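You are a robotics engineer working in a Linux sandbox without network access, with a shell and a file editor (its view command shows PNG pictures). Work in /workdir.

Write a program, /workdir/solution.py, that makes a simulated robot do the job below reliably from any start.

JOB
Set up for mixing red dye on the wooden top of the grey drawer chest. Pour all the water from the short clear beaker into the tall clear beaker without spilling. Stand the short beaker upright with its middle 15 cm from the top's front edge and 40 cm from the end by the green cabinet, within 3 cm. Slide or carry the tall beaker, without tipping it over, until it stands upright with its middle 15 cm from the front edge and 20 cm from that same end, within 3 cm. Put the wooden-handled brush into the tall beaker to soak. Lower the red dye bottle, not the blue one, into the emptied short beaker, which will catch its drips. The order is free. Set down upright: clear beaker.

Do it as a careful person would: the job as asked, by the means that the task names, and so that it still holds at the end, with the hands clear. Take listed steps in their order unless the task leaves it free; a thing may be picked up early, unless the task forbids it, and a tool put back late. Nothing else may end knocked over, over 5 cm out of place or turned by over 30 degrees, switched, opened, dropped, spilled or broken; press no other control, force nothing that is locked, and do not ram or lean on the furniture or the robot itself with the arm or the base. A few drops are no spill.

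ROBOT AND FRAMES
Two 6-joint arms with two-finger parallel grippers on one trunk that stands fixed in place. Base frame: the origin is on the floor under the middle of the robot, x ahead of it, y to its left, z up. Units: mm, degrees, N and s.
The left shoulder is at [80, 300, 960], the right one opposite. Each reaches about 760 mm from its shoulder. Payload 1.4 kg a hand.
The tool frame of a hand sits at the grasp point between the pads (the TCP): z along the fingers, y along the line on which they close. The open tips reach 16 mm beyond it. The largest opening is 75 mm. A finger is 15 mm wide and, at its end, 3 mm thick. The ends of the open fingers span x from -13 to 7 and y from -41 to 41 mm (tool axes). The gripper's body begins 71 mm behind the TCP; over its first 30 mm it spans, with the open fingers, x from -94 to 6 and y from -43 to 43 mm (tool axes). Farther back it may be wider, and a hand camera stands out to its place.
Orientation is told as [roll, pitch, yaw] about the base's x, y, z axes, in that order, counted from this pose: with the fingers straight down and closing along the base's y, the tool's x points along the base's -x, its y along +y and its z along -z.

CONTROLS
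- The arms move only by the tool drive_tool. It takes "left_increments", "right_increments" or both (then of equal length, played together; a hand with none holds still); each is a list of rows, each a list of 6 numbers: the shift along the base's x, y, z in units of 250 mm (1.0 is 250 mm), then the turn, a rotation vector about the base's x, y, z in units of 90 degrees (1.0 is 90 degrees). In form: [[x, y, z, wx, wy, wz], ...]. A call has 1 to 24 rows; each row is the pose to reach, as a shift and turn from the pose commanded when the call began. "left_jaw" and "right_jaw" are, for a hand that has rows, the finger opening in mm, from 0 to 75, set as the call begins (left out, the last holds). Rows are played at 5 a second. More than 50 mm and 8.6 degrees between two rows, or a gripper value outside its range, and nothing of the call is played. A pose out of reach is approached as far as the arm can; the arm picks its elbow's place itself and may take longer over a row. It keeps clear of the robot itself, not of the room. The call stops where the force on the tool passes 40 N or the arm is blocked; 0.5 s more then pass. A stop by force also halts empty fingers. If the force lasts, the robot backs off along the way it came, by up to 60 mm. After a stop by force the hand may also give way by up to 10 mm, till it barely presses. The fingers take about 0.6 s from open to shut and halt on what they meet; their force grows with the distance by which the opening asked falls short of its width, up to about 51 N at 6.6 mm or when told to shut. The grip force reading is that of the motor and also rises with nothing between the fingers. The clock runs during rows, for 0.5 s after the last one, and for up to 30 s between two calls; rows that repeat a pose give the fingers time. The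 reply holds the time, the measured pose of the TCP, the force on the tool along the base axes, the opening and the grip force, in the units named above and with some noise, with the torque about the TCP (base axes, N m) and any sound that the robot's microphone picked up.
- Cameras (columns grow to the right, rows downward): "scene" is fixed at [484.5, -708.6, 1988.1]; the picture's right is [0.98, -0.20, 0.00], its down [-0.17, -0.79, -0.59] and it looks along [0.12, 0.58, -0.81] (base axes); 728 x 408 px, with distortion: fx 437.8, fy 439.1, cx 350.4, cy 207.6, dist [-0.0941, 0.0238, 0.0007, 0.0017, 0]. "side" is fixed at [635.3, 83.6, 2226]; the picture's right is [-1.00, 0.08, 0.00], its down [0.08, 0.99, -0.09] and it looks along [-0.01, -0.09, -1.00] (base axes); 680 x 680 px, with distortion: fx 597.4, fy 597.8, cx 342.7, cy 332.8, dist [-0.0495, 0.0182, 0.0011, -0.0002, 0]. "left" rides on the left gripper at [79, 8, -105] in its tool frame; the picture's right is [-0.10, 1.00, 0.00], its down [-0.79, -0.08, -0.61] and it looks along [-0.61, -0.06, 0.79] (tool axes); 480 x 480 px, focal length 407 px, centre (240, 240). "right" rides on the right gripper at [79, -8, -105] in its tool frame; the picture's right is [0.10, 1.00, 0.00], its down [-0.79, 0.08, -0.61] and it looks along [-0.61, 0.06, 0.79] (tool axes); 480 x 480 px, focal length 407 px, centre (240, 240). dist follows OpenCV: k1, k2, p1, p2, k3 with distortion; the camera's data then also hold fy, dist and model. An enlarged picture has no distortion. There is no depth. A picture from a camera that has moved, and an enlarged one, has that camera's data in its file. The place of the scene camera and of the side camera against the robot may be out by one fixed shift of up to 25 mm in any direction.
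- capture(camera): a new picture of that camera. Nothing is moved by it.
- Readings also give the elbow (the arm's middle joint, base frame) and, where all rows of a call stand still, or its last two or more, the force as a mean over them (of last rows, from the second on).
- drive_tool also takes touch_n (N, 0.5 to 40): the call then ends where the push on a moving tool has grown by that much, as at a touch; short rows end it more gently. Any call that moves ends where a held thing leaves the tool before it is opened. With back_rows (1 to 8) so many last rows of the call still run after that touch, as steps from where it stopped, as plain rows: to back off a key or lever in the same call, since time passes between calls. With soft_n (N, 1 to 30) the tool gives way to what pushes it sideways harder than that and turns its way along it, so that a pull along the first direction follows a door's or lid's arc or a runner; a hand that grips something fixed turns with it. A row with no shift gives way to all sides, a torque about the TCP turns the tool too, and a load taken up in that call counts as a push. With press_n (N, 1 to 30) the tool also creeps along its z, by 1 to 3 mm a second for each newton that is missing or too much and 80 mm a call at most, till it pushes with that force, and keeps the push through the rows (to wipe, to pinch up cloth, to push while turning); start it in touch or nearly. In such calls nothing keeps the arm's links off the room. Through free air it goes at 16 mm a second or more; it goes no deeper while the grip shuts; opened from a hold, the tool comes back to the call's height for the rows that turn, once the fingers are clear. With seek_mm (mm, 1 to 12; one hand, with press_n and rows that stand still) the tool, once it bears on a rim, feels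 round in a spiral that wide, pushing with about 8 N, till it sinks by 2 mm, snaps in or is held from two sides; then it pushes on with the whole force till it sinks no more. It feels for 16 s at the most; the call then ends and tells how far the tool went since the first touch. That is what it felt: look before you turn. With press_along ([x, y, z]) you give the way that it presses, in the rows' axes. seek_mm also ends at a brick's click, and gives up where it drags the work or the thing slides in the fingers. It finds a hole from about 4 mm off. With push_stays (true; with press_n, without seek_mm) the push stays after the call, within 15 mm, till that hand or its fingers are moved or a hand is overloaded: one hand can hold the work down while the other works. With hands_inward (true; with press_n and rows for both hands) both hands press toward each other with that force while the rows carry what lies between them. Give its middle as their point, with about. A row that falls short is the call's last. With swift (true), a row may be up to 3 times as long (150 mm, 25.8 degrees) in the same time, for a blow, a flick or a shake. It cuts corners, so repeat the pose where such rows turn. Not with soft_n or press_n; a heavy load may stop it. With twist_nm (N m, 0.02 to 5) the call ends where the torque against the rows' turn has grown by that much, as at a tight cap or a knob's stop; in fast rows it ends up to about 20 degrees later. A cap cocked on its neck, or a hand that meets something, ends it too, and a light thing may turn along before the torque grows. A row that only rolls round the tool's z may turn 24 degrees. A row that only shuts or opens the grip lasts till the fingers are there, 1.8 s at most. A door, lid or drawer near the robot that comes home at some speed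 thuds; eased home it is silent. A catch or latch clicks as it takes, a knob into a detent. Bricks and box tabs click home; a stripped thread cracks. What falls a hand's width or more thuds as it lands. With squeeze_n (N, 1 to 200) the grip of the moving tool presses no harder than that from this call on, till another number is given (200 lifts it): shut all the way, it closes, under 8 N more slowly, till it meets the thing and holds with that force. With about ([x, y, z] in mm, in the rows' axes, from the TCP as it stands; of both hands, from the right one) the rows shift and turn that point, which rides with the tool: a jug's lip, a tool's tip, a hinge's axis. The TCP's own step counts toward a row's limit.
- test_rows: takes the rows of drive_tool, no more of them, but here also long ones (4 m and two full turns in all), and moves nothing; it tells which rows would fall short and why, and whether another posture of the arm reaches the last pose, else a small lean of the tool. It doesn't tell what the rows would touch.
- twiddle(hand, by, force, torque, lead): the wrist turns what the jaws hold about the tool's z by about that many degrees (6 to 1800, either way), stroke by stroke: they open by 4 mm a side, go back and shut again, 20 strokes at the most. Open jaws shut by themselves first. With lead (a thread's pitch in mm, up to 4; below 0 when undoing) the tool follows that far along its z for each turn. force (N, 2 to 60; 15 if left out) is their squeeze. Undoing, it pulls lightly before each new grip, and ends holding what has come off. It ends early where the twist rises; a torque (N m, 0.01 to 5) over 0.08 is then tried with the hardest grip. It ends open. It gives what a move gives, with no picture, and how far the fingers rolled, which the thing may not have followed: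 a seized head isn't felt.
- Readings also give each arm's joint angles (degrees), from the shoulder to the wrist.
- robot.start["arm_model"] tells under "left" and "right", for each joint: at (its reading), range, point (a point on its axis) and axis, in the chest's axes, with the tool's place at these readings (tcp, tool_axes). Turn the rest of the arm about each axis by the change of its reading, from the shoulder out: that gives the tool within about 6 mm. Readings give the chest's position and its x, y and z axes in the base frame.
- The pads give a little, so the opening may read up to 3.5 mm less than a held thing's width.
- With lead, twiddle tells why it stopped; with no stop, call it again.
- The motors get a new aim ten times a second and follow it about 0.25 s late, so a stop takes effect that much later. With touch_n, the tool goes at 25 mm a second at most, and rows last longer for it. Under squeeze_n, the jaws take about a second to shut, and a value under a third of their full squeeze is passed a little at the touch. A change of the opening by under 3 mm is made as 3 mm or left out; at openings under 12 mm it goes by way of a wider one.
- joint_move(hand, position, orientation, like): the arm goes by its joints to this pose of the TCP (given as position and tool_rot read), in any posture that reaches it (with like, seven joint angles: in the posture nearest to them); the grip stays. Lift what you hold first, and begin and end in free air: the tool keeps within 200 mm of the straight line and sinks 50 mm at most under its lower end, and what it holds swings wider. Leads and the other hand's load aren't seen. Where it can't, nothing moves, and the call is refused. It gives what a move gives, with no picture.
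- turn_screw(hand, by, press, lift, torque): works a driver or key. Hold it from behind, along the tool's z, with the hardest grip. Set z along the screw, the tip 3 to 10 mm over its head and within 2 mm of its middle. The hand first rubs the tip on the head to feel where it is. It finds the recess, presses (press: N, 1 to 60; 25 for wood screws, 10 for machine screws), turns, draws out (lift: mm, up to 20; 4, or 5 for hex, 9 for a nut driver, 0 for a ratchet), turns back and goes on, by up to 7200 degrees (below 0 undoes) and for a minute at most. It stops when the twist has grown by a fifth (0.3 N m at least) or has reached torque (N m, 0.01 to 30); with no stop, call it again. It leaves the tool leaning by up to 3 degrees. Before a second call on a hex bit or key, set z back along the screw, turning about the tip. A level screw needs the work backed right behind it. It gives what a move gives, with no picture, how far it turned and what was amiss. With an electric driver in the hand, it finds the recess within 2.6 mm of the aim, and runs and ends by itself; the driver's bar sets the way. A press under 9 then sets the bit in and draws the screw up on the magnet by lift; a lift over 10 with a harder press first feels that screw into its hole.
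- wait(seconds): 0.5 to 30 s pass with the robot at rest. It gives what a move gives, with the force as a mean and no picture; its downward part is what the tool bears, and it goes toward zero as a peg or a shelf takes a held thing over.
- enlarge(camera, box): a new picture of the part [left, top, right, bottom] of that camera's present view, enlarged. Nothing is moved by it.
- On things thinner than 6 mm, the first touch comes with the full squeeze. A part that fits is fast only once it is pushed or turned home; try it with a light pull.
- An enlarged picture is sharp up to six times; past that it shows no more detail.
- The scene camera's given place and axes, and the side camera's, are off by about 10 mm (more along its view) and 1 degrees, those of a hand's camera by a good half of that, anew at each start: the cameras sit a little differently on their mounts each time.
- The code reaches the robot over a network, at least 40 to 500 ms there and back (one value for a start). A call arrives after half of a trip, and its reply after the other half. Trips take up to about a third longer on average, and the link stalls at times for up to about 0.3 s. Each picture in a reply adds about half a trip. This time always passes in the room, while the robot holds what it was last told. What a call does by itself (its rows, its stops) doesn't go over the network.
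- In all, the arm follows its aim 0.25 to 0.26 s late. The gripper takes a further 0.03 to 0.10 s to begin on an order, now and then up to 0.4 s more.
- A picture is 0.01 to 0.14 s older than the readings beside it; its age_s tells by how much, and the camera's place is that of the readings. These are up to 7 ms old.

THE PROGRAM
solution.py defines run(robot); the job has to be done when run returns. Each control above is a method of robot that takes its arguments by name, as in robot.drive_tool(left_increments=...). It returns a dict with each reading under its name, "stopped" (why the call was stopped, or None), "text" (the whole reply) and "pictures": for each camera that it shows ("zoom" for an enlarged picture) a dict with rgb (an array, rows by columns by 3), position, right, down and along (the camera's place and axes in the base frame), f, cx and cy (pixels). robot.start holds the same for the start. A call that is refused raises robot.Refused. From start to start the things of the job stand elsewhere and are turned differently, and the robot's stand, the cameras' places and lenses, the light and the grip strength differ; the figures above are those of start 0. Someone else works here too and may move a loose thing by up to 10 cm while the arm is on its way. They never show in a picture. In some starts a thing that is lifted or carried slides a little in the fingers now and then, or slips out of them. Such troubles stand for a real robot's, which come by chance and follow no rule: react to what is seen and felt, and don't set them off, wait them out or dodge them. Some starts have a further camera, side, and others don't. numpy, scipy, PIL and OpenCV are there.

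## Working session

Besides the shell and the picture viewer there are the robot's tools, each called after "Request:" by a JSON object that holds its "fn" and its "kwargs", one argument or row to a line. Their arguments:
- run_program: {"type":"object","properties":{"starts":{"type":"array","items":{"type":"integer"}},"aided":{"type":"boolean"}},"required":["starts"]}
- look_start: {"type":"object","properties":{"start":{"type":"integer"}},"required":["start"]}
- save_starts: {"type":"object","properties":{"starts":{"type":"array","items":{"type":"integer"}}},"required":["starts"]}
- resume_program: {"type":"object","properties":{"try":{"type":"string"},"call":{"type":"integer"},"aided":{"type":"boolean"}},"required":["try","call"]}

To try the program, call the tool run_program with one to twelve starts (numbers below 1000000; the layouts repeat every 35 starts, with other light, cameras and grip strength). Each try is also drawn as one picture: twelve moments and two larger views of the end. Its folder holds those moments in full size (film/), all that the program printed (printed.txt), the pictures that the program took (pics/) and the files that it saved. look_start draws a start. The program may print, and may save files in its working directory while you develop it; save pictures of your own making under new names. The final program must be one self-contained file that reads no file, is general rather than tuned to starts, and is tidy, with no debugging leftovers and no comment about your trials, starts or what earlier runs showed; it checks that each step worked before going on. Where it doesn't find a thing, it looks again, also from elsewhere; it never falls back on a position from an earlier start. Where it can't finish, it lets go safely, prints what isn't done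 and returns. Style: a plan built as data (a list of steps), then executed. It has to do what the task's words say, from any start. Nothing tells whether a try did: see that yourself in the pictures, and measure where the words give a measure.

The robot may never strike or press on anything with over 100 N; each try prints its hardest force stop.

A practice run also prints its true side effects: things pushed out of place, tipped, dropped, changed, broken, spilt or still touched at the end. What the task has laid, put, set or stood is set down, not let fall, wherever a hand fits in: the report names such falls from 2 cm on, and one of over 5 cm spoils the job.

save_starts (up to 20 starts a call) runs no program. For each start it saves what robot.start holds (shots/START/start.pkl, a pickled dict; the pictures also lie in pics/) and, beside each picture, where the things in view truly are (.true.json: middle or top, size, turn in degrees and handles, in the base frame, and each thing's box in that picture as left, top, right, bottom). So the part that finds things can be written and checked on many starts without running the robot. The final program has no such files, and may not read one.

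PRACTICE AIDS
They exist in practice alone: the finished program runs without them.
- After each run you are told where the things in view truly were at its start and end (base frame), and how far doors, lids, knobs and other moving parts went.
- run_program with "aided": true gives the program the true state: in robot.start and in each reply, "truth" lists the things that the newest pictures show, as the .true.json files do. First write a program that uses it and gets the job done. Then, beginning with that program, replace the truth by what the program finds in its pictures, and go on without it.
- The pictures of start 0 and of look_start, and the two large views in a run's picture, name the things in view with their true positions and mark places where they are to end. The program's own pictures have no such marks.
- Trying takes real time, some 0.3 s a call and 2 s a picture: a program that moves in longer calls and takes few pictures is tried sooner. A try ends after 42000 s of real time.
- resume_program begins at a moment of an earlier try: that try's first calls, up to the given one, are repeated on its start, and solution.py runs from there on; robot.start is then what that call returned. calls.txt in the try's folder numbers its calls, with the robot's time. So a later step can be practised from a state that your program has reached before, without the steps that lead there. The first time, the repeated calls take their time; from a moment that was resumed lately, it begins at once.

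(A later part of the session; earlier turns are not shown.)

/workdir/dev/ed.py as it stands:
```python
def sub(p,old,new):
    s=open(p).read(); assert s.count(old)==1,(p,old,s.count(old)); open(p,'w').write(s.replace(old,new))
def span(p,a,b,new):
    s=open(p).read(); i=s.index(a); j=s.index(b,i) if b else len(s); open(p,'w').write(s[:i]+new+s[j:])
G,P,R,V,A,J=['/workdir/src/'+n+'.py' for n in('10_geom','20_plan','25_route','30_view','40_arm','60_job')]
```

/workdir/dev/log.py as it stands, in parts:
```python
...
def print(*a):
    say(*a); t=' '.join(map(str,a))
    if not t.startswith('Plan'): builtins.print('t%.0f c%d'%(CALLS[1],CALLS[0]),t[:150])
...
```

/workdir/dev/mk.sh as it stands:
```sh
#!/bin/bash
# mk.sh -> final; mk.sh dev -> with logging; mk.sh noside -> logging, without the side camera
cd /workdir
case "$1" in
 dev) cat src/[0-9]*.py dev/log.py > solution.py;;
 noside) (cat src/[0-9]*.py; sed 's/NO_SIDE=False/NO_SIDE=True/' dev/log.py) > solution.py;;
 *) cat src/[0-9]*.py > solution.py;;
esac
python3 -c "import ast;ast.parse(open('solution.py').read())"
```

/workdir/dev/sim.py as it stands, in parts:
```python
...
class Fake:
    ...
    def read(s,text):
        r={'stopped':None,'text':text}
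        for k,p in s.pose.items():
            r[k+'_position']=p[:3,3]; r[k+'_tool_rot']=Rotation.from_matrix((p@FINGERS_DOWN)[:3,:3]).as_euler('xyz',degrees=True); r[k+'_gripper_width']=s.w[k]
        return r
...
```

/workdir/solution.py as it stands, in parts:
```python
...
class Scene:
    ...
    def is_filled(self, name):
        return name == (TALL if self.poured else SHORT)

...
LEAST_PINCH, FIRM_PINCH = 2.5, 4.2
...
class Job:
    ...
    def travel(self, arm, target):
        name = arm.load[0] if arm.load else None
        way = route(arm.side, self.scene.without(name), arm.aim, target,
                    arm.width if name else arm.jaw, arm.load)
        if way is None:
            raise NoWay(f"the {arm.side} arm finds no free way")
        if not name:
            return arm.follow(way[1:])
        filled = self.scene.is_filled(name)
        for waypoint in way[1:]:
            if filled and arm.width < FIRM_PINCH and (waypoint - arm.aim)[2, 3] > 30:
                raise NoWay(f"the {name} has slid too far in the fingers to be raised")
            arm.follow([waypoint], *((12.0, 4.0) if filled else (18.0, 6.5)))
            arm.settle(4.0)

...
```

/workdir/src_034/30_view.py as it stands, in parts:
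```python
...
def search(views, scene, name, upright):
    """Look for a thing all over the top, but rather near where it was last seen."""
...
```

```bash
cd /workdir/dev && python3 - <<'E'
import re,glob,numpy as np,itertools
n=0
for f in sorted(glob.glob('/workdir/runs/02[013-8]*/log.txt')+glob.glob('/workdir/runs/03[2-4]*/log.txt')):
    for part in open(f).read().split('\n== ')[1:]:
        if 'bottle' in part[:30] or 'brush' in part[:20] or '  hold' not in part: continue
        body=part[part.index('  hold'):]; body=re.split(r'  sink|Setback',body)[0]
        ws=[(float(m[3]),int(m[1]),eval(m[2])[2]) for m in re.finditer(r'settle \w+ t(\d+) c\d+ (\[.*?\]) .* w ([\d.]+)',body)]
        w0=float(re.search(r' w ([\d.]+)',body)[1]); n+=1
        if not ws: continue
        if part.startswith('pour'): ws=list(itertools.takewhile(lambda w:w[2]<1150,ws))
        if ws and w0-min(w[0] for w in ws)>0.35: print(f.split('/')[3],part[:14],w0,[(w,t-ws[0][1],z) for w,t,z in [next(g) for _,g in itertools.groupby(ws,key=lambda w:w[0])]][:5])
print(n)
E
```

```text
020_start116 pour the water 6.4 [(6.4, 0, 1030), (3.7, 6, 1030)]
020_start128 stand the tall 6.8 [(6.8, 0, 1082), (6.7, 6, 1078), (5.0, 7, 1081), (4.8, 10, 1077), (4.7, 14, 1079)]
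020_start138 pour the water 9.4 [(9.4, 0, 1022), (8.8, 18, 1130)]
020_start139 stand the tall 7.3 [(7.3, 0, 1090), (6.2, 6, 1086)]
020_start139 pour the water 7.3 [(7.3, 0, 1026), (7.0, 6, 1025), (6.8, 15, 1131)]
021_start109 stand the tall 6.3 [(6.3, 0, 1078), (5.4, 13, 1082)]
021_start128 set the tall b 5.9 [(5.8, 0, 1072), (5.5, 5, 1068), (5.4, 9, 1071)]
021_start128 stand the tall 6.2 [(6.0, 0, 1076), (5.4, 7, 1125), (5.3, 9, 1119), (5.0, 13, 1074), (4.8, 17, 1074)]
021_start128 pour the water 7.9 [(7.9, 0, 1022), (7.2, 8, 1027)]
021_start135 pour the water 9.6 [(9.6, 0, 1035), (8.9, 7, 1039)]
021_start137 stand the tall 8.1 [(8.1, 0, 1065), (7.8, 8, 1068), (7.1, 11, 1070), (6.8, 15, 1068)]
021_start137 pour the water 7.8 [(7.4, 0, 1015)]
021_start137 pour the water 7.1 [(7.1, 0, 1013), (4.7, 8, 1020), (4.0, 14, 1016)]
023_start401 stand the tall 8.1 [(7.8, 0, 1072), (7.4, 11, 1071), (7.1, 28, 1074)]
023_start401 pour the water 6.8 [(6.5, 0, 1018), (5.9, 23, 1124)]
023_start403 set the tall b 5.8 [(5.8, 0, 1083), (5.4, 13, 1083), (4.5, 18, 1132)]
023_start405 stand the tall 6.2 [(5.8, 0, 1081)]
025_start518 set the tall b 5.3 [(5.3, 0, 1086), (4.2, 13, 1110)]
025_start523 pour the water 8.5 [(6.2, 0, 1021), (6.1, 8, 1028), (5.5, 13, 1102)]
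025_start523 stand the tall 4.7 [(4.5, 0, 1076), (4.2, 20, 1123)]
025_start524 pour the water 7.0 [(7.0, 0, 1026), (4.7, 8, 1025)]
025_start526 stand the tall 5.7 [(4.9, 0, 1083)]
025_start527 set the tall b 5.2 [(4.4, 0, 1096), (3.4, 12, 1108), (3.1, 20, 1112)]
025_start527 stand the tall 5.2 [(5.2, 0, 1077), (4.4, 9, 1075)]
025_start527 stand the tall 4.9 [(4.9, 0, 1071), (4.4, 9, 1068)]
026_start529 pour the water 7.4 [(7.2, 0, 1024), (6.7, 10, 1021)]
026_start530 pour the water 7.5 [(7.5, 0, 1030), (6.7, 8, 1031), (6.4, 12, 1107)]
026_start531 stand the tall 5.4 [(5.4, 0, 1086), (4.8, 8, 1086)]
026_start531 pour the water 6.4 [(6.4, 0, 1024), (5.8, 12, 1100)]
026_start535 pour the water 9.1 [(8.4, 0, 1026)]
026_start536 set the tall b 6.9 [(6.9, 0, 1083), (5.0, 7, 1079), (4.6, 12, 1086)]
026_start538 stand the tall 6.8 [(6.6, 0, 1079), (6.2, 8, 1080)]
026_start539 pour the water 6.8 [(6.8, 0, 1022), (6.1, 8, 1024), (5.8, 18, 1129)]
027_start563 pour the water 7.4 [(7.0, 0, 1016)]
027_start565 set the tall b 5.2 [(5.2, 0, 1072), (4.5, 5, 1075)]
027_start572 set the tall b 8.4 [(8.0, 0, 1093), (7.9, 10, 1096)]
027_start582 set the tall b 6.4 [(5.1, 0, 1070)]
027_start587 pour the water 9.3 [(9.0, 0, 1029), (8.7, 11, 1106)]
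027_start589 stand the tall 7.8 [(7.6, 0, 1083), (7.4, 27, 1134)]
028_start518 set the tall b 6.7 [(6.7, 0, 1084), (5.0, 10, 1084), (4.8, 12, 1085)]
028_start518 stand the tall 5.0 [(5.0, 0, 1074), (4.5, 9, 1072)]
028_start518 pour the water 7.0 [(3.9, 0, 1030)]
028_start518 pour the water 7.0 [(6.7, 0, 1027), (6.4, 16, 1103)]
028_start524 set the tall b 6.1 [(6.1, 0, 1074), (5.6, 10, 1076)]
028_start530 set the tall b 6.1 [(6.1, 0, 1073), (5.2, 7, 1071)]
028_start530 pour the water 10.7 [(10.7, 0, 1027), (2.9, 11, 1032)]
028_start536 stand the tall 4.6 [(4.6, 0, 1078), (4.0, 11, 1125), (3.3, 24, 1082)]
028_start536 pour the water 6.6 [(5.9, 0, 1029)]
032_start567 set the tall b 6.0 [(6.0, 0, 1091), (4.8, 7, 1090)]
032_start598 pour the water 6.4 [(6.4, 0, 1020), (5.8, 12, 1096)]
032_start603 stand the tall 6.8 [(6.8, 0, 1075), (5.6, 24, 1075)]
032_start605 stand the tall 6.4 [(6.4, 0, 1070), (4.1, 6, 1121)]
032_start608 set the tall b 6.7 [(6.7, 0, 1079), (6.1, 12, 1078)]
032_start615 set the tall b 6.4 [(6.2, 0, 1112), (5.9, 8, 1114)]
032_start622 pour the water 7.4 [(7.0, 0, 1023)]
032_start624 set the short  7.3 [(6.9, 0, 1030)]
032_start627 stand the tall 7.8 [(7.2, 0, 1071), (4.8, 8, 1069)]
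034_start630 pour the water 7.0 [(7.0, 0, 1022), (6.8, 8, 1026), (6.5, 18, 1131)]
034_start631 pour the water 8.4 [(8.4, 0, 1029), (8.1, 7, 1027), (7.5, 21, 1133)]
034_start632 set the tall b 4.6 [(4.6, 0, 1094), (4.0, 15, 1092)]
034_start632 stand the tall 5.7 [(5.7, 0, 1078), (5.0, 8, 1079)]
034_start634 pour the water 7.6 [(7.2, 0, 1021), (6.1, 9, 1024)]
034_start635 set the tall b 5.8 [(5.8, 0, 1071), (5.0, 10, 1073)]
034_start635 pour the water 7.9 [(7.9, 0, 1030), (6.8, 8, 1030)]
034_start639 stand the tall 4.5 [(4.5, 0, 1084), (1.9, 12, 1090)]
034_start641 pour the water 6.8 [(6.4, 0, 1028)]
034_start642 pour the water 9.4 [(9.1, 0, 1021), (8.8, 15, 1095)]
034_start645 stand the tall 5.3 [(5.3, 0, 1085), (4.9, 19, 1084)]
034_start645 pour the water 6.6 [(6.6, 0, 1032), (5.8, 9, 1032)]
034_start646 pour the water 7.7 [(7.4, 0, 1016), (7.0, 8, 1014)]
247
```

```bash
cd /workdir/dev && python3 - <<'E'
from ed import *
sub(J,'''        filled = self.scene.is_filled(name)
        for waypoint in way[1:]:
            if filled and arm.width < FIRM_PINCH and (waypoint - arm.aim)[2, 3] > 30:
''','''        filled, firm = self.scene.is_filled(name), max(FIRM_PINCH, arm.width - 1.0)
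        for waypoint in way[1:]:
            if filled and arm.width < firm and (waypoint - arm.aim)[2, 3] > 30:
''')
E
cd .. && dev/mk.sh && cp -r src src_035 && awk 'length>100' solution.py; wc -l solution.py; python3 -m pyflakes solution.py 2>&1 | head; python3 - <<'E'
import ast,re,collections
s=open('/workdir/solution.py').read(); t=ast.parse(s)
names=[n.name for n in ast.walk(t) if isinstance(n,(ast.FunctionDef,ast.ClassDef))]+[x.id for n in t.body if isinstance(n,ast.Assign) for g in n.targets for x in ast.walk(g) if isinstance(x,ast.Name)]
print('used once:',[n for n in set(names) if len(re.findall(r'\b%s\b'%n,s))<2])
print(re.findall(r'.*(?:open\(|pickle|truth|debug|TODO|imwrite).*',s)); print(re.findall(r'.*print\(.*',s))
E
```

```text
1710 solution.py
python3.13: No module named pyflakes
used once: ['__str__']
[]
['            print(f"The {name} is nowhere to be seen.")', '                print("Plan:", "; ".join(map(str, plan)))', '            print("Setback:", setback)', '    print("Not done: " + "; ".join(map(str, undone)) if undone else "All is done.")']
```

Request:
{"fn": "run_program", "kwargs": {
  "starts": [719,720,721,722,723,724,725,726,727,728,729,730]
}}

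```text
start 719: the program ran to its end; ended at 528 s after 299 calls; force stops 0; side effects: none; picture: runs/035_start719/film.png
truly, at the start (base frame, mm): rinse beaker middle [509.0, -544.0, 970.0], turned 34.0 degrees; measuring beaker middle [392.0, -699.0, 995.0], turned -52.0 degrees; pattern chest top top [497.0, -658.0, 920.0], turned -132.0 degrees; cement brush middle [456.0, -322.0, 928.0], turned -132.0 degrees; dye bottle middle [695.0, -522.0, 985.0], turned -115.0 degrees; pattern chest size thirty-five drawer middle [416.0, -586.0, 799.0], slid to 0.0 (shut 0.0, open 437.0); vamp pattern middle [577.0, -479.0, 780.0], turned -139.0 degrees; pattern chest size thirty-six drawer middle [416.0, -586.0, 692.0], slid to 0.0 (shut 0.0, open 437.0)
truly, at the end (base frame, mm): rinse beaker middle [466.0, -452.0, 970.0], turned 33.0 degrees; measuring beaker middle [589.0, -298.0, 995.0], turned -3.0 degrees; pattern chest top top [497.0, -658.0, 920.0], turned -132.0 degrees; cement brush middle [597.0, -299.0, 1018.0], turned 12.0 degrees; dye bottle middle [469.0, -456.0, 989.0], turned -105.0 degrees; pattern chest size thirty-five drawer middle [416.0, -586.0, 799.0], slid to 0.0 (shut 0.0, open 437.0)
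truly, parts that move: pattern chest size thirty-five drawer slides from 0 (shut) to 437 (open) mm: 0 at the start, 0 to 0 on the way, 0 at the end; pattern chest size thirty-six drawer slides from 0 (shut) to 437 (open) mm: 0 at the start, 0 to 0 on the way, 0 at the end; pattern chest size thirty-seven drawer slides from 0 (shut) to 437 (open) mm: 0 at the start, 0 to 0 on the way, 0 at the end
Plan: set the brush aside; stand the tall beaker at its place; pour the water and stand the short beaker at its place; put the red bottle into the short beaker; put the brush into the tall beaker
Setback: the tall beaker is no longer where it stood
Plan: pour the water and stand the short beaker at its place; stand the tall beaker at its place; put the red bottle into the short beaker; put the brush into the tall beaker
Setback: stopped in row 10 (right hand): the held thing left the tool; the commanded pose is now the measured one
Plan: stand the tall beaker at its place; put the red bottle into the short beaker; put the brush into the tall beaker
All is done.

start 720: the program ran to its end; ended at 587 s after 321 calls; force stops 0; side effects: none; picture: runs/035_start720/film.png
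truly, at the start (base frame, mm): rinse beaker middle [607.0, 241.0, 970.0], turned 178.0 degrees; measuring beaker middle [706.0, 36.0, 995.0], turned 140.0 degrees; pattern chest top top [847.0, 163.0, 920.0], turned -51.0 degrees; cement brush middle [434.0, 220.0, 928.0], turned -71.0 degrees; dye bottle middle [612.0, 443.0, 985.0], turned -54.0 degrees; dye bottle middle [626.0, 549.0, 985.0], turned 129.0 degrees
truly, at the end (base frame, mm): rinse beaker middle [637.0, 161.0, 970.0], turned 156.0 degrees; measuring beaker middle [509.0, 317.0, 995.0], turned 126.0 degrees; pattern chest top top [847.0, 163.0, 920.0], turned -51.0 degrees; cement brush middle [518.0, 320.0, 1018.0], turned -161.0 degrees; dye bottle middle [642.0, 159.0, 989.0], turned -29.0 degrees; dye bottle middle [626.0, 549.0, 985.0], turned 129.0 degrees
truly, parts that move: pattern chest size thirty-five drawer slides from 0 (shut) to 437 (open) mm: 0 at the start, 0 to 0 on the way, 0 at the end; pattern chest size thirty-six drawer slides from 0 (shut) to 437 (open) mm: 0 at the start, 0 to 0 on the way, 0 at the end
Plan: stand the tall beaker at its place; pour the water and stand the short beaker at its place; put the red bottle into the short beaker; put the brush into the tall beaker
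Setback: the fingers missed the tall beaker
Plan: stand the tall beaker at its place; pour the water and stand the short beaker at its place; put the red bottle into the short beaker; put the brush into the tall beaker
Setback: the tall beaker hangs by the fingertips alone
Plan: stand the tall beaker at its place; pour the water and stand the short beaker at its place; put the red bottle into the short beaker; put the brush into the tall beaker
Setback: stopped in row 2 (left hand): the held thing left the tool; the commanded pose is now the measured one
Plan: put the red bottle into the short beaker; put the brush into the tall beaker
All is done.

start 721: the program ran to its end; ended at 376 s after 221 calls; force stops 0; side effects: none; picture: runs/035_start721/film.png
truly, at the start (base frame, mm): rinse beaker middle [592.0, -442.0, 970.0], turned -91.0 degrees; measuring beaker middle [584.0, -622.0, 995.0], turned 174.0 degrees; pattern chest top top [654.0, -621.0, 920.0], turned -93.0 degrees; cement brush middle [416.0, -249.0, 928.0], turned -101.0 degrees; dye bottle middle [709.0, -128.0, 985.0], turned -50.0 degrees; pattern chest size thirty-five drawer middle [546.0, -614.0, 799.0], slid to 0.0 (shut 0.0, open 437.0)
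truly, at the end (base frame, mm): rinse beaker middle [498.0, -483.0, 970.0], turned -98.0 degrees; measuring beaker middle [509.0, -280.0, 995.0], turned -152.0 degrees; pattern chest top top [654.0, -621.0, 920.0], turned -93.0 degrees; cement brush middle [519.0, -278.0, 1018.0], turned -161.0 degrees; dye bottle middle [499.0, -487.0, 989.0], turned -79.0 degrees
truly, parts that move: pattern chest size thirty-five drawer slides from 0 (shut) to 437 (open) mm: 0 at the start, 0 to 0 on the way, 0 at the end; findings cabinet laces drawer slides from 0 (shut) to 250 (open) mm: 0 at the start, 0 to 0 on the way, 0 at the end; findings cabinet bobbins drawer slides from 0 (shut) to 250 (open) mm: 0 at the start, 0 to 0 on the way, 0 at the end
Plan: stand the tall beaker at its place; pour the water and stand the short beaker at its place; put the red bottle into the short beaker; put the brush into the tall beaker
All is done.

start 722: the program ran to its end; ended at 444 s after 251 calls; force stops 0; side effects: none; picture: runs/035_start722/film.png
truly, at the start (base frame, mm): rinse beaker middle [632.0, -106.0, 970.0], turned -1.0 degrees; measuring beaker middle [603.0, -226.0, 995.0], turned -164.0 degrees; pattern chest top top [685.0, -227.0, 920.0], turned -85.0 degrees; cement brush middle [414.0, -161.0, 928.0], turned -96.0 degrees; dye bottle middle [644.0, 141.0, 985.0], turned -105.0 degrees; pattern chest size thirty-five drawer middle [577.0, -237.0, 799.0], slid to 0.0 (shut 0.0, open 437.0); pattern chest size thirty-six drawer middle [577.0, -237.0, 692.0], slid to 0.0 (shut 0.0, open 437.0); findings cabinet laces drawer middle [654.0, 688.0, 981.0], slid to 0.0 (shut 0.0, open 250.0); pattern chest size thirty-seven drawer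 middle [577.0, -237.0, 585.0], slid to 0.0 (shut 0.0, open 437.0); findings cabinet elastics drawer middle [654.0, 688.0, 781.0], slid to 0.0 (shut 0.0, open 250.0)
truly, at the end (base frame, mm): rinse beaker middle [502.0, -114.0, 970.0], turned 14.0 degrees; measuring beaker middle [486.0, 86.0, 995.0], turned -138.0 degrees; pattern chest top top [685.0, -227.0, 920.0], turned -85.0 degrees; cement brush middle [491.0, 89.0, 1018.0], turned 38.0 degrees; dye bottle middle [505.0, -118.0, 989.0], turned -106.0 degrees; pattern chest size thirty-five drawer middle [577.0, -237.0, 799.0], slid to 0.0 (shut 0.0, open 437.0); counter pattern middle [571.0, -611.0, 921.0], turned -85.0 degrees
truly, parts that move: pattern chest size thirty-five drawer slides from 0 (shut) to 437 (open) mm: 0 at the start, 0 to 0 on the way, 0 at the end; pattern chest size thirty-six drawer slides from 0 (shut) to 437 (open) mm: 0 at the start, 0 to 0 on the way, 0 at the end; findings cabinet laces drawer slides from 0 (shut) to 250 (open) mm: 0 at the start, 0 to 0 on the way, 0 at the end; pattern chest size thirty-seven drawer slides from 0 (shut) to 437 (open) mm: 0 at the start, 0 to 0 on the way, 0 at the end; findings cabinet elastics drawer slides from 0 (shut) to 250 (open) mm: 0 at the start, 0 to 0 on the way, 0 at the end; findings cabinet bobbins drawer slides from 0 (shut) to 250 (open) mm: 0 at the start, 0 to 0 on the way, 0 at the end
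Plan: set the tall beaker aside; pour the water and stand the short beaker at its place; stand the tall beaker at its place; put the red bottle into the short beaker; put the brush into the tall beaker
All is done.

start 723: the program ran to its end; ended at 613 s after 306 calls; force stops 0; side effects: none; picture: runs/035_start723/film.png
truly, at the start (base frame, mm): rinse beaker middle [585.0, 8.0, 970.0], turned -133.0 degrees; measuring beaker middle [572.0, -146.0, 995.0], turned -170.0 degrees; pattern chest top top [700.0, -27.0, 920.0], turned -86.0 degrees; cement brush middle [428.0, 45.0, 928.0], turned 88.0 degrees; dye bottle middle [636.0, 290.0, 985.0], turned 169.0 degrees; counter pattern middle [576.0, -387.0, 921.0], turned -86.0 degrees; pattern chest size thirty-five drawer middle [593.0, -34.0, 799.0], slid to 0.0 (shut 0.0, open 437.0); pattern chest size thirty-six drawer middle [593.0, -34.0, 692.0], slid to 0.0 (shut 0.0, open 437.0)
truly, at the end (base frame, mm): rinse beaker middle [528.0, 87.0, 970.0], turned -120.0 degrees; measuring beaker middle [513.0, 291.0, 995.0], turned -142.0 degrees; pattern chest top top [700.0, -27.0, 920.0], turned -86.0 degrees; cement brush middle [491.0, 292.0, 1016.0], turned 0.0 degrees; dye bottle middle [530.0, 86.0, 989.0], turned 146.0 degrees; counter pattern middle [576.0, -387.0, 921.0], turned -86.0 degrees
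truly, parts that move: pattern chest size thirty-five drawer slides from 0 (shut) to 437 (open) mm: 0 at the start, 0 to 0 on the way, 0 at the end; pattern chest size thirty-six drawer slides from 0 (shut) to 437 (open) mm: 0 at the start, 0 to 0 on the way, 0 at the end; pattern chest size thirty-seven drawer slides from 0 (shut) to 437 (open) mm: 0 at the start, 0 to 0 on the way, 0 at the end
Plan: set the tall beaker aside; set the red bottle aside; stand the tall beaker at its place; pour the water and stand the short beaker at its place; put the red bottle into the short beaker; put the brush into the tall beaker
All is done.

start 724: the program ran to its end; ended at 467 s after 263 calls; force stops 0; side effects: none; picture: runs/035_start724/film.png
truly, at the start (base frame, mm): rinse beaker middle [563.0, -13.0, 970.0], turned 177.0 degrees; measuring beaker middle [598.0, -182.0, 995.0], turned -85.0 degrees; pattern chest top top [623.0, -104.0, 920.0], turned -89.0 degrees; cement brush middle [343.0, 113.0, 928.0], turned 92.0 degrees; dye bottle middle [666.0, 160.0, 985.0], turned -12.0 degrees; counter pattern middle [482.0, -376.0, 921.0], turned -89.0 degrees; dye bottle middle [721.0, 370.0, 985.0], turned 91.0 degrees
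truly, at the end (base frame, mm): rinse beaker middle [457.0, 16.0, 970.0], turned 168.0 degrees; measuring beaker middle [442.0, 223.0, 995.0], turned -38.0 degrees; pattern chest top top [623.0, -104.0, 920.0], turned -89.0 degrees; cement brush middle [446.0, 213.0, 1018.0], turned 163.0 degrees; dye bottle middle [460.0, 12.0, 989.0], turned -50.0 degrees; counter pattern middle [482.0, -376.0, 921.0], turned -89.0 degrees; pattern chest size thirty-five drawer middle [515.0, -107.0, 799.0], slid to 0.0 (shut 0.0, open 437.0); dye bottle middle [721.0, 370.0, 985.0], turned 91.0 degrees; pattern chest size thirty-six drawer middle [515.0, -107.0, 692.0], slid to 0.0 (shut 0.0, open 437.0)
truly, parts that move: pattern chest size thirty-five drawer slides from 0 (shut) to 437 (open) mm: 0 at the start, 0 to 0 on the way, 0 at the end; pattern chest size thirty-six drawer slides from 0 (shut) to 437 (open) mm: 0 at the start, 0 to 0 on the way, 0 at the end; pattern chest size thirty-seven drawer slides from 0 (shut) to 437 (open) mm: 0 at the start, 0 to 0 on the way, 0 at the end
Plan: set the tall beaker aside; stand the tall beaker at its place; pour the water and stand the short beaker at its place; put the red bottle into the short beaker; put the brush into the tall beaker
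Setback: the tall beaker is no longer where it stood
Plan: set the tall beaker aside; stand the tall beaker at its place; pour the water and stand the short beaker at its place; put the red bottle into the short beaker; put the brush into the tall beaker
All is done.

start 725: the program ran to its end; ended at 415 s after 230 calls; force stops 0; side effects: none; picture: runs/035_start725/film.png
truly, at the start (base frame, mm): rinse beaker middle [604.0, -61.0, 970.0], turned -14.0 degrees; measuring beaker middle [622.0, -221.0, 995.0], turned 91.0 degrees; pattern chest top top [642.0, -201.0, 920.0], turned -86.0 degrees; cement brush middle [368.0, 60.0, 928.0], turned -85.0 degrees; dye bottle middle [668.0, 199.0, 985.0], turned -81.0 degrees; counter pattern middle [513.0, -481.0, 921.0], turned -86.0 degrees; dye bottle middle [719.0, 275.0, 985.0], turned 94.0 degrees
truly, at the end (base frame, mm): rinse beaker middle [468.0, -87.0, 970.0], turned -22.0 degrees; measuring beaker middle [451.0, 116.0, 995.0], turned 126.0 degrees; pattern chest top top [642.0, -201.0, 920.0], turned -86.0 degrees; cement brush middle [459.0, 110.0, 1018.0], turned -27.0 degrees; dye bottle middle [471.0, -86.0, 989.0], turned -121.0 degrees; counter pattern middle [513.0, -481.0, 921.0], turned -86.0 degrees; pattern chest size thirty-five drawer middle [535.0, -209.0, 799.0], slid to 0.0 (shut 0.0, open 437.0); pattern chest size thirty-six drawer middle [535.0, -209.0, 692.0], slid to 0.0 (shut 0.0, open 437.0); dye bottle middle [719.0, 275.0, 985.0], turned 94.0 degrees
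truly, parts that move: pattern chest size thirty-five drawer slides from 0 (shut) to 437 (open) mm: 0 at the start, 0 to 0 on the way, 0 at the end; pattern chest size thirty-six drawer slides from 0 (shut) to 437 (open) mm: 0 at the start, 0 to 0 on the way, 0 at the end; pattern chest size thirty-seven drawer slides from 0 (shut) to 437 (open) mm: 0 at the start, 0 to 0 on the way, 0 at the end
Plan: stand the tall beaker at its place; pour the water and stand the short beaker at its place; put the red bottle into the short beaker; put the brush into the tall beaker
All is done.

start 726: the program ran to its end; ended at 405 s after 261 calls; force stops 0; side effects: none; picture: runs/035_start726/film.png
truly, at the start (base frame, mm): rinse beaker middle [662.0, 123.0, 970.0], turned 115.0 degrees; measuring beaker middle [619.0, -86.0, 995.0], turned 95.0 degrees; pattern chest top top [673.0, 31.0, 920.0], turned -95.0 degrees; cement brush middle [415.0, 33.0, 928.0], turned -155.0 degrees; dye bottle middle [674.0, 246.0, 985.0], turned 138.0 degrees; counter pattern middle [493.0, -360.0, 921.0], turned -95.0 degrees; pattern chest size thirty-five drawer middle [565.0, 39.0, 799.0], slid to 0.0 (shut 0.0, open 437.0)
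truly, at the end (base frame, mm): rinse beaker middle [518.0, 178.0, 970.0], turned 131.0 degrees; measuring beaker middle [530.0, 368.0, 995.0], turned 155.0 degrees; pattern chest top top [673.0, 31.0, 920.0], turned -95.0 degrees; cement brush middle [508.0, 365.0, 1016.0], turned 12.0 degrees; dye bottle middle [520.0, 173.0, 989.0], turned 138.0 degrees; counter pattern middle [493.0, -360.0, 921.0], turned -95.0 degrees; pattern chest size thirty-five drawer middle [565.0, 39.0, 799.0], slid to 0.0 (shut 0.0, open 437.0)
truly, parts that move: pattern chest size thirty-five drawer slides from 0 (shut) to 437 (open) mm: 0 at the start, 0 to 0 on the way, 0 at the end; pattern chest size thirty-six drawer slides from 0 (shut) to 437 (open) mm: 0 at the start, 0 to 0 on the way, 0 at the end; pattern chest size thirty-seven drawer slides from 0 (shut) to 437 (open) mm: 0 at the start, 0 to 0 on the way, 0 at the end
Plan: set the tall beaker aside; stand the tall beaker at its place; pour the water and stand the short beaker at its place; put the red bottle into the short beaker; put the brush into the tall beaker
All is done.

start 727: the program ran to its end; ended at 526 s after 295 calls; force stops 0; side effects: none; picture: runs/035_start727/film.png
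truly, at the start (base frame, mm): rinse beaker middle [574.0, -128.0, 970.0], turned 13.0 degrees; measuring beaker middle [576.0, -306.0, 995.0], turned 91.0 degrees; pattern chest top top [681.0, -155.0, 920.0], turned -91.0 degrees; cement brush middle [388.0, -75.0, 928.0], turned -102.0 degrees; dye bottle middle [665.0, 121.0, 985.0], turned -112.0 degrees; pattern chest size thirty-five drawer middle [573.0, -154.0, 799.0], slid to 0.0 (shut 0.0, open 437.0); pattern chest size thirty-six drawer middle [573.0, -154.0, 692.0], slid to 0.0 (shut 0.0, open 437.0); counter pattern middle [529.0, -529.0, 921.0], turned -91.0 degrees; vamp pattern middle [622.0, 32.0, 780.0], turned -98.0 degrees; pattern chest size thirty-seven drawer middle [573.0, -154.0, 585.0], slid to 0.0 (shut 0.0, open 437.0)
truly, at the end (base frame, mm): rinse beaker middle [512.0, -22.0, 970.0], turned 37.0 degrees; measuring beaker middle [515.0, 174.0, 995.0], turned 141.0 degrees; pattern chest top top [681.0, -155.0, 920.0], turned -91.0 degrees; cement brush middle [521.0, 173.0, 1018.0], turned -20.0 degrees; dye bottle middle [510.0, -26.0, 989.0], turned -82.0 degrees; counter pattern middle [529.0, -529.0, 921.0], turned -91.0 degrees; pattern chest size thirty-five drawer middle [573.0, -154.0, 799.0], slid to 0.0 (shut 0.0, open 437.0)
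truly, parts that move: pattern chest size thirty-five drawer slides from 0 (shut) to 437 (open) mm: 0 at the start, 0 to 0 on the way, 0 at the end; pattern chest size thirty-six drawer slides from 0 (shut) to 437 (open) mm: 0 at the start, 0 to 0 on the way, 0 at the end; pattern chest size thirty-seven drawer slides from 0 (shut) to 437 (open) mm: 0 at the start, 0 to 0 on the way, 0 at the end
Plan: set the tall beaker aside; set the short beaker aside; pour the water and stand the short beaker at its place; put the red bottle into the short beaker; stand the tall beaker at its place; put the brush into the tall beaker
All is done.

start 728: the program ran to its end; ended at 689 s after 375 calls; force stops 0; side effects: measuring beaker tipped; spilled 147 ml or g; something was spilt; picture: runs/035_start728/film.png
truly, at the start (base frame, mm): rinse beaker middle [569.0, 23.0, 970.0], turned 123.0 degrees; measuring beaker middle [571.0, -157.0, 995.0], turned -126.0 degrees; pattern chest top top [645.0, -43.0, 920.0], turned -86.0 degrees; cement brush middle [409.0, -37.0, 928.0], turned 167.0 degrees; dye bottle middle [642.0, 166.0, 985.0], turned 168.0 degrees; counter pattern middle [522.0, -445.0, 921.0], turned -86.0 degrees; dye bottle middle [733.0, 310.0, 985.0], turned 94.0 degrees
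truly, at the end (base frame, mm): rinse beaker middle [471.0, 71.0, 970.0], turned 129.0 degrees; measuring beaker middle [387.0, 181.0, 966.0], turned -25.0 degrees; pattern chest top top [645.0, -43.0, 920.0], turned -86.0 degrees; cement brush middle [334.0, 70.0, 929.0], turned 62.0 degrees; dye bottle middle [475.0, 71.0, 989.0], turned 135.0 degrees; counter pattern middle [522.0, -445.0, 921.0], turned -86.0 degrees; pattern chest size thirty-five drawer middle [537.0, -50.0, 799.0], slid to 0.0 (shut 0.0, open 437.0); dye bottle middle [733.0, 310.0, 985.0], turned 94.0 degrees
truly, parts that move: pattern chest size thirty-five drawer slides from 0 (shut) to 437 (open) mm: 0 at the start, 0 to 0 on the way, 0 at the end; pattern chest size thirty-six drawer slides from 0 (shut) to 437 (open) mm: 0 at the start, 0 to 0 on the way, 0 at the end; pattern chest size thirty-seven drawer slides from 0 (shut) to 437 (open) mm: 0 at the start, 0 to 0 on the way, 0 at the end
Plan: set the tall beaker aside; stand the tall beaker at its place; pour the water and stand the short beaker at its place; put the red bottle into the short beaker; put the brush into the tall beaker
Setback: the tall beaker hangs by the fingertips alone
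Plan: set the tall beaker aside; stand the tall beaker at its place; pour the water and stand the short beaker at its place; put the red bottle into the short beaker; put the brush into the tall beaker
Setback: the tall beaker is no longer where it stood
Plan: set the brush aside; stand the tall beaker at its place; pour the water and stand the short beaker at its place; put the red bottle into the short beaker; put the brush into the tall beaker
The tall beaker is nowhere to be seen.
Setback: the brush did not end at its place
The tall beaker is nowhere to be seen.
Not done: stand the tall beaker at its place; put the brush into the tall beaker

start 729: the program ran to its end; ended at 638 s after 331 calls; force stops 0; side effects: none; picture: runs/035_start729/film.png
truly, at the start (base frame, mm): rinse beaker middle [629.0, -130.0, 970.0], turned -91.0 degrees; measuring beaker middle [676.0, -282.0, 995.0], turned 93.0 degrees; pattern chest top top [692.0, -182.0, 920.0], turned -88.0 degrees; cement brush middle [426.0, -22.0, 928.0], turned -99.0 degrees; dye bottle middle [617.0, -16.0, 985.0], turned 86.0 degrees; pattern chest size thirty-five drawer middle [584.0, -186.0, 799.0], slid to 0.0 (shut 0.0, open 437.0); pattern chest size thirty-six drawer middle [584.0, -186.0, 692.0], slid to 0.0 (shut 0.0, open 437.0); counter pattern middle [556.0, -564.0, 921.0], turned -88.0 degrees; pattern chest size thirty-seven drawer middle [584.0, -186.0, 585.0], slid to 0.0 (shut 0.0, open 437.0)
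truly, at the end (base frame, mm): rinse beaker middle [522.0, -58.0, 970.0], turned -71.0 degrees; measuring beaker middle [508.0, 142.0, 995.0], turned 159.0 degrees; pattern chest top top [692.0, -182.0, 920.0], turned -88.0 degrees; cement brush middle [496.0, 123.0, 1017.0], turned 43.0 degrees; dye bottle middle [526.0, -55.0, 989.0], turned 59.0 degrees; pattern chest size thirty-five drawer middle [584.0, -186.0, 799.0], slid to 0.0 (shut 0.0, open 437.0); counter pattern middle [556.0, -564.0, 921.0], turned -88.0 degrees
truly, parts that move: pattern chest size thirty-five drawer slides from 0 (shut) to 437 (open) mm: 0 at the start, 0 to 0 on the way, 0 at the end; pattern chest size thirty-six drawer slides from 0 (shut) to 437 (open) mm: 0 at the start, 0 to 0 on the way, 0 at the end; pattern chest size thirty-seven drawer slides from 0 (shut) to 437 (open) mm: 0 at the start, 0 to 0 on the way, 0 at the end
Plan: set the short beaker aside; set the brush aside; stand the tall beaker at its place; pour the water and stand the short beaker at its place; put the red bottle into the short beaker; put the brush into the tall beaker
Setback: stopped in row 2 (left hand): the held thing left the tool; the commanded pose is now the measured one
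Plan: put the red bottle into the short beaker; put the brush into the tall beaker
All is done.

start 730: the program ran to its end; ended at 463 s after 293 calls; force stops 0; side effects: none; picture: runs/035_start730/film.png
truly, at the start (base frame, mm): rinse beaker middle [572.0, 50.0, 970.0], turned 148.0 degrees; measuring beaker middle [578.0, -112.0, 995.0], turned 172.0 degrees; pattern chest top top [674.0, -50.0, 920.0], turned -87.0 degrees; cement brush middle [382.0, 82.0, 928.0], turned -104.0 degrees; dye bottle middle [605.0, 281.0, 985.0], turned 63.0 degrees; counter pattern middle [545.0, -392.0, 921.0], turned -87.0 degrees; pattern chest size thirty-five drawer middle [567.0, -56.0, 799.0], slid to 0.0 (shut 0.0, open 437.0); pattern chest size thirty-six drawer middle [567.0, -56.0, 692.0], slid to 0.0 (shut 0.0, open 437.0); pattern chest size thirty-seven drawer middle [567.0, -56.0, 585.0], slid to 0.0 (shut 0.0, open 437.0)
truly, at the end (base frame, mm): rinse beaker middle [508.0, 63.0, 970.0], turned 152.0 degrees; measuring beaker middle [485.0, 270.0, 995.0], turned -135.0 degrees; pattern chest top top [674.0, -50.0, 920.0], turned -87.0 degrees; cement brush middle [492.0, 264.0, 1018.0], turned 174.0 degrees; dye bottle middle [511.0, 61.0, 989.0], turned 34.0 degrees; counter pattern middle [545.0, -392.0, 921.0], turned -87.0 degrees; pattern chest size thirty-five drawer middle [567.0, -56.0, 799.0], slid to 0.0 (shut 0.0, open 437.0)
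truly, parts that move: pattern chest size thirty-five drawer slides from 0 (shut) to 437 (open) mm: 0 at the start, 0 to 0 on the way, 0 at the end; pattern chest size thirty-six drawer slides from 0 (shut) to 437 (open) mm: 0 at the start, 0 to 0 on the way, 0 at the end; pattern chest size thirty-seven drawer slides from 0 (shut) to 437 (open) mm: 0 at the start, 0 to 0 on the way, 0 at the end
Plan: set the tall beaker aside; set the red bottle aside; stand the tall beaker at its place; pour the water and stand the short beaker at its place; put the red bottle into the short beaker; put the brush into the tall beaker
All is done.
```

```bash
cd /workdir; ls runs/035_start728 runs/035_start728/film runs/035_start728/pics | head -150; cat runs/035_start728/printed.txt; tail -40 runs/035_start728/calls.txt | cut -c1-260
```

```text
runs/035_start728:
calls.txt
film
film.png
pics
printed.txt
solution.py

runs/035_start728/film:
00_0s.png
01_47s.png
02_70s.png
03_97s.png
04_147s.png
05_186s.png
06_226s.png
07_286s.png
08_363s.png
09_453s.png
10_560s.png
11_689s.png

runs/035_start728/pics:
000_left.json
000_left.png
000_right.json
000_right.png
000_scene.json
000_scene.png
000_side.json
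000_side.png
002_left.json
002_left.png
004_left.json
004_left.png
007_right.json
007_right.png
009_right.json
009_right.png
010_scene.json
010_scene.png
011_side.json
011_side.png
012_zoom.json
012_zoom.png
013_zoom.json
013_zoom.png
016_zoom.json
016_zoom.png
017_zoom.json
017_zoom.png
018_right.json
018_right.png
022_right.json
022_right.png
029_right.json
029_right.png
033_right.json
033_right.png
034_zoom.json
034_zoom.png
035_zoom.json
035_zoom.png
036_zoom.json
036_zoom.png
038_zoom.json
038_zoom.png
041_right.json
041_right.png
042_zoom.json
042_zoom.png
043_zoom.json
043_zoom.png
057_zoom.json
057_zoom.png
058_zoom.json
058_zoom.png
061_zoom.json
061_zoom.png
062_zoom.json
062_zoom.png
065_zoom.json
065_zoom.png
066_zoom.json
066_zoom.png
067_right.json
067_right.png
071_right.json
071_right.png
078_right.json
078_right.png
081_right.json
081_right.png
082_zoom.json
082_zoom.png
083_zoom.json
083_zoom.png
092_right.json
092_right.png
093_zoom.json
093_zoom.png
094_zoom.json
094_zoom.png
107_zoom.json
107_zoom.png
108_zoom.json
108_zoom.png
111_zoom.json
111_zoom.png
112_zoom.json
112_zoom.png
114_zoom.json
114_zoom.png
115_zoom.json
115_zoom.png
118_zoom.json
118_zoom.png
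119_zoom.json
119_zoom.png
122_zoom.json
122_zoom.png
123_zoom.json
123_zoom.png
124_right.json
124_right.png
127_right.json
127_right.png
134_zoom.json
134_zoom.png
135_zoom.json
135_zoom.png
139_zoom.json
139_zoom.png
140_zoom.json
140_zoom.png
156_zoom.json
156_zoom.png
157_zoom.json
157_zoom.png
160_zoom.json
160_zoom.png
161_zoom.json
161_zoom.png
162_left.json
162_left.png
165_left.json
165_left.png
170_left.json
170_left.png
174_left.json
Plan: set the tall beaker aside; stand the tall beaker at its place; pour the water and stand the short beaker at its place; put the red bottle into the short beaker; put the brush into the tall beaker
Setback: the tall beaker hangs by the fingertips alone
Plan: set the tall beaker aside; stand the tall beaker at its place; pour the water and stand the short beaker at its place; put the red bottle into the short beaker; put the brush into the tall beaker
Setback: the tall beaker is no longer where it stood
Plan: set the brush aside; stand the tall beaker at its place; pour the water and stand the short beaker at its place; put the red bottle into the short beaker; put the brush into the tall beaker
The tall beaker is nowhere to be seen.
Setback: the brush did not end at its place
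The tall beaker is nowhere to be seen.
Not done: stand the tall beaker at its place; put the brush into the tall beaker
336 611.9 s enlarge
337 612.3 s enlarge
338 615.4 s capture
339 616.7 s capture
340 620.3 s drive_tool
341 623.1 s drive_tool
342 623.3 s enlarge
343 623.7 s enlarge
344 626.6 s capture
345 627.5 s capture
346 631.1 s drive_tool
347 633.8 s drive_tool
348 634.0 s enlarge
349 634.3 s enlarge
350 637.0 s capture
351 637.9 s capture
352 642.1 s drive_tool
353 645.6 s drive_tool
354 645.9 s enlarge
355 646.1 s enlarge
356 653.4 s drive_tool
357 656.3 s drive_tool
358 656.5 s enlarge
359 656.8 s enlarge
360 659.9 s capture
361 661.2 s capture
362 664.7 s drive_tool
363 667.4 s drive_tool
364 667.6 s enlarge
365 667.9 s enlarge
366 670.3 s capture
367 671.3 s capture
368 674.8 s drive_tool
369 677.6 s drive_tool
370 677.8 s enlarge
371 678.1 s enlarge
372 680.6 s capture
373 681.6 s capture
374 685.8 s drive_tool
375 689.3 s drive_tool
```

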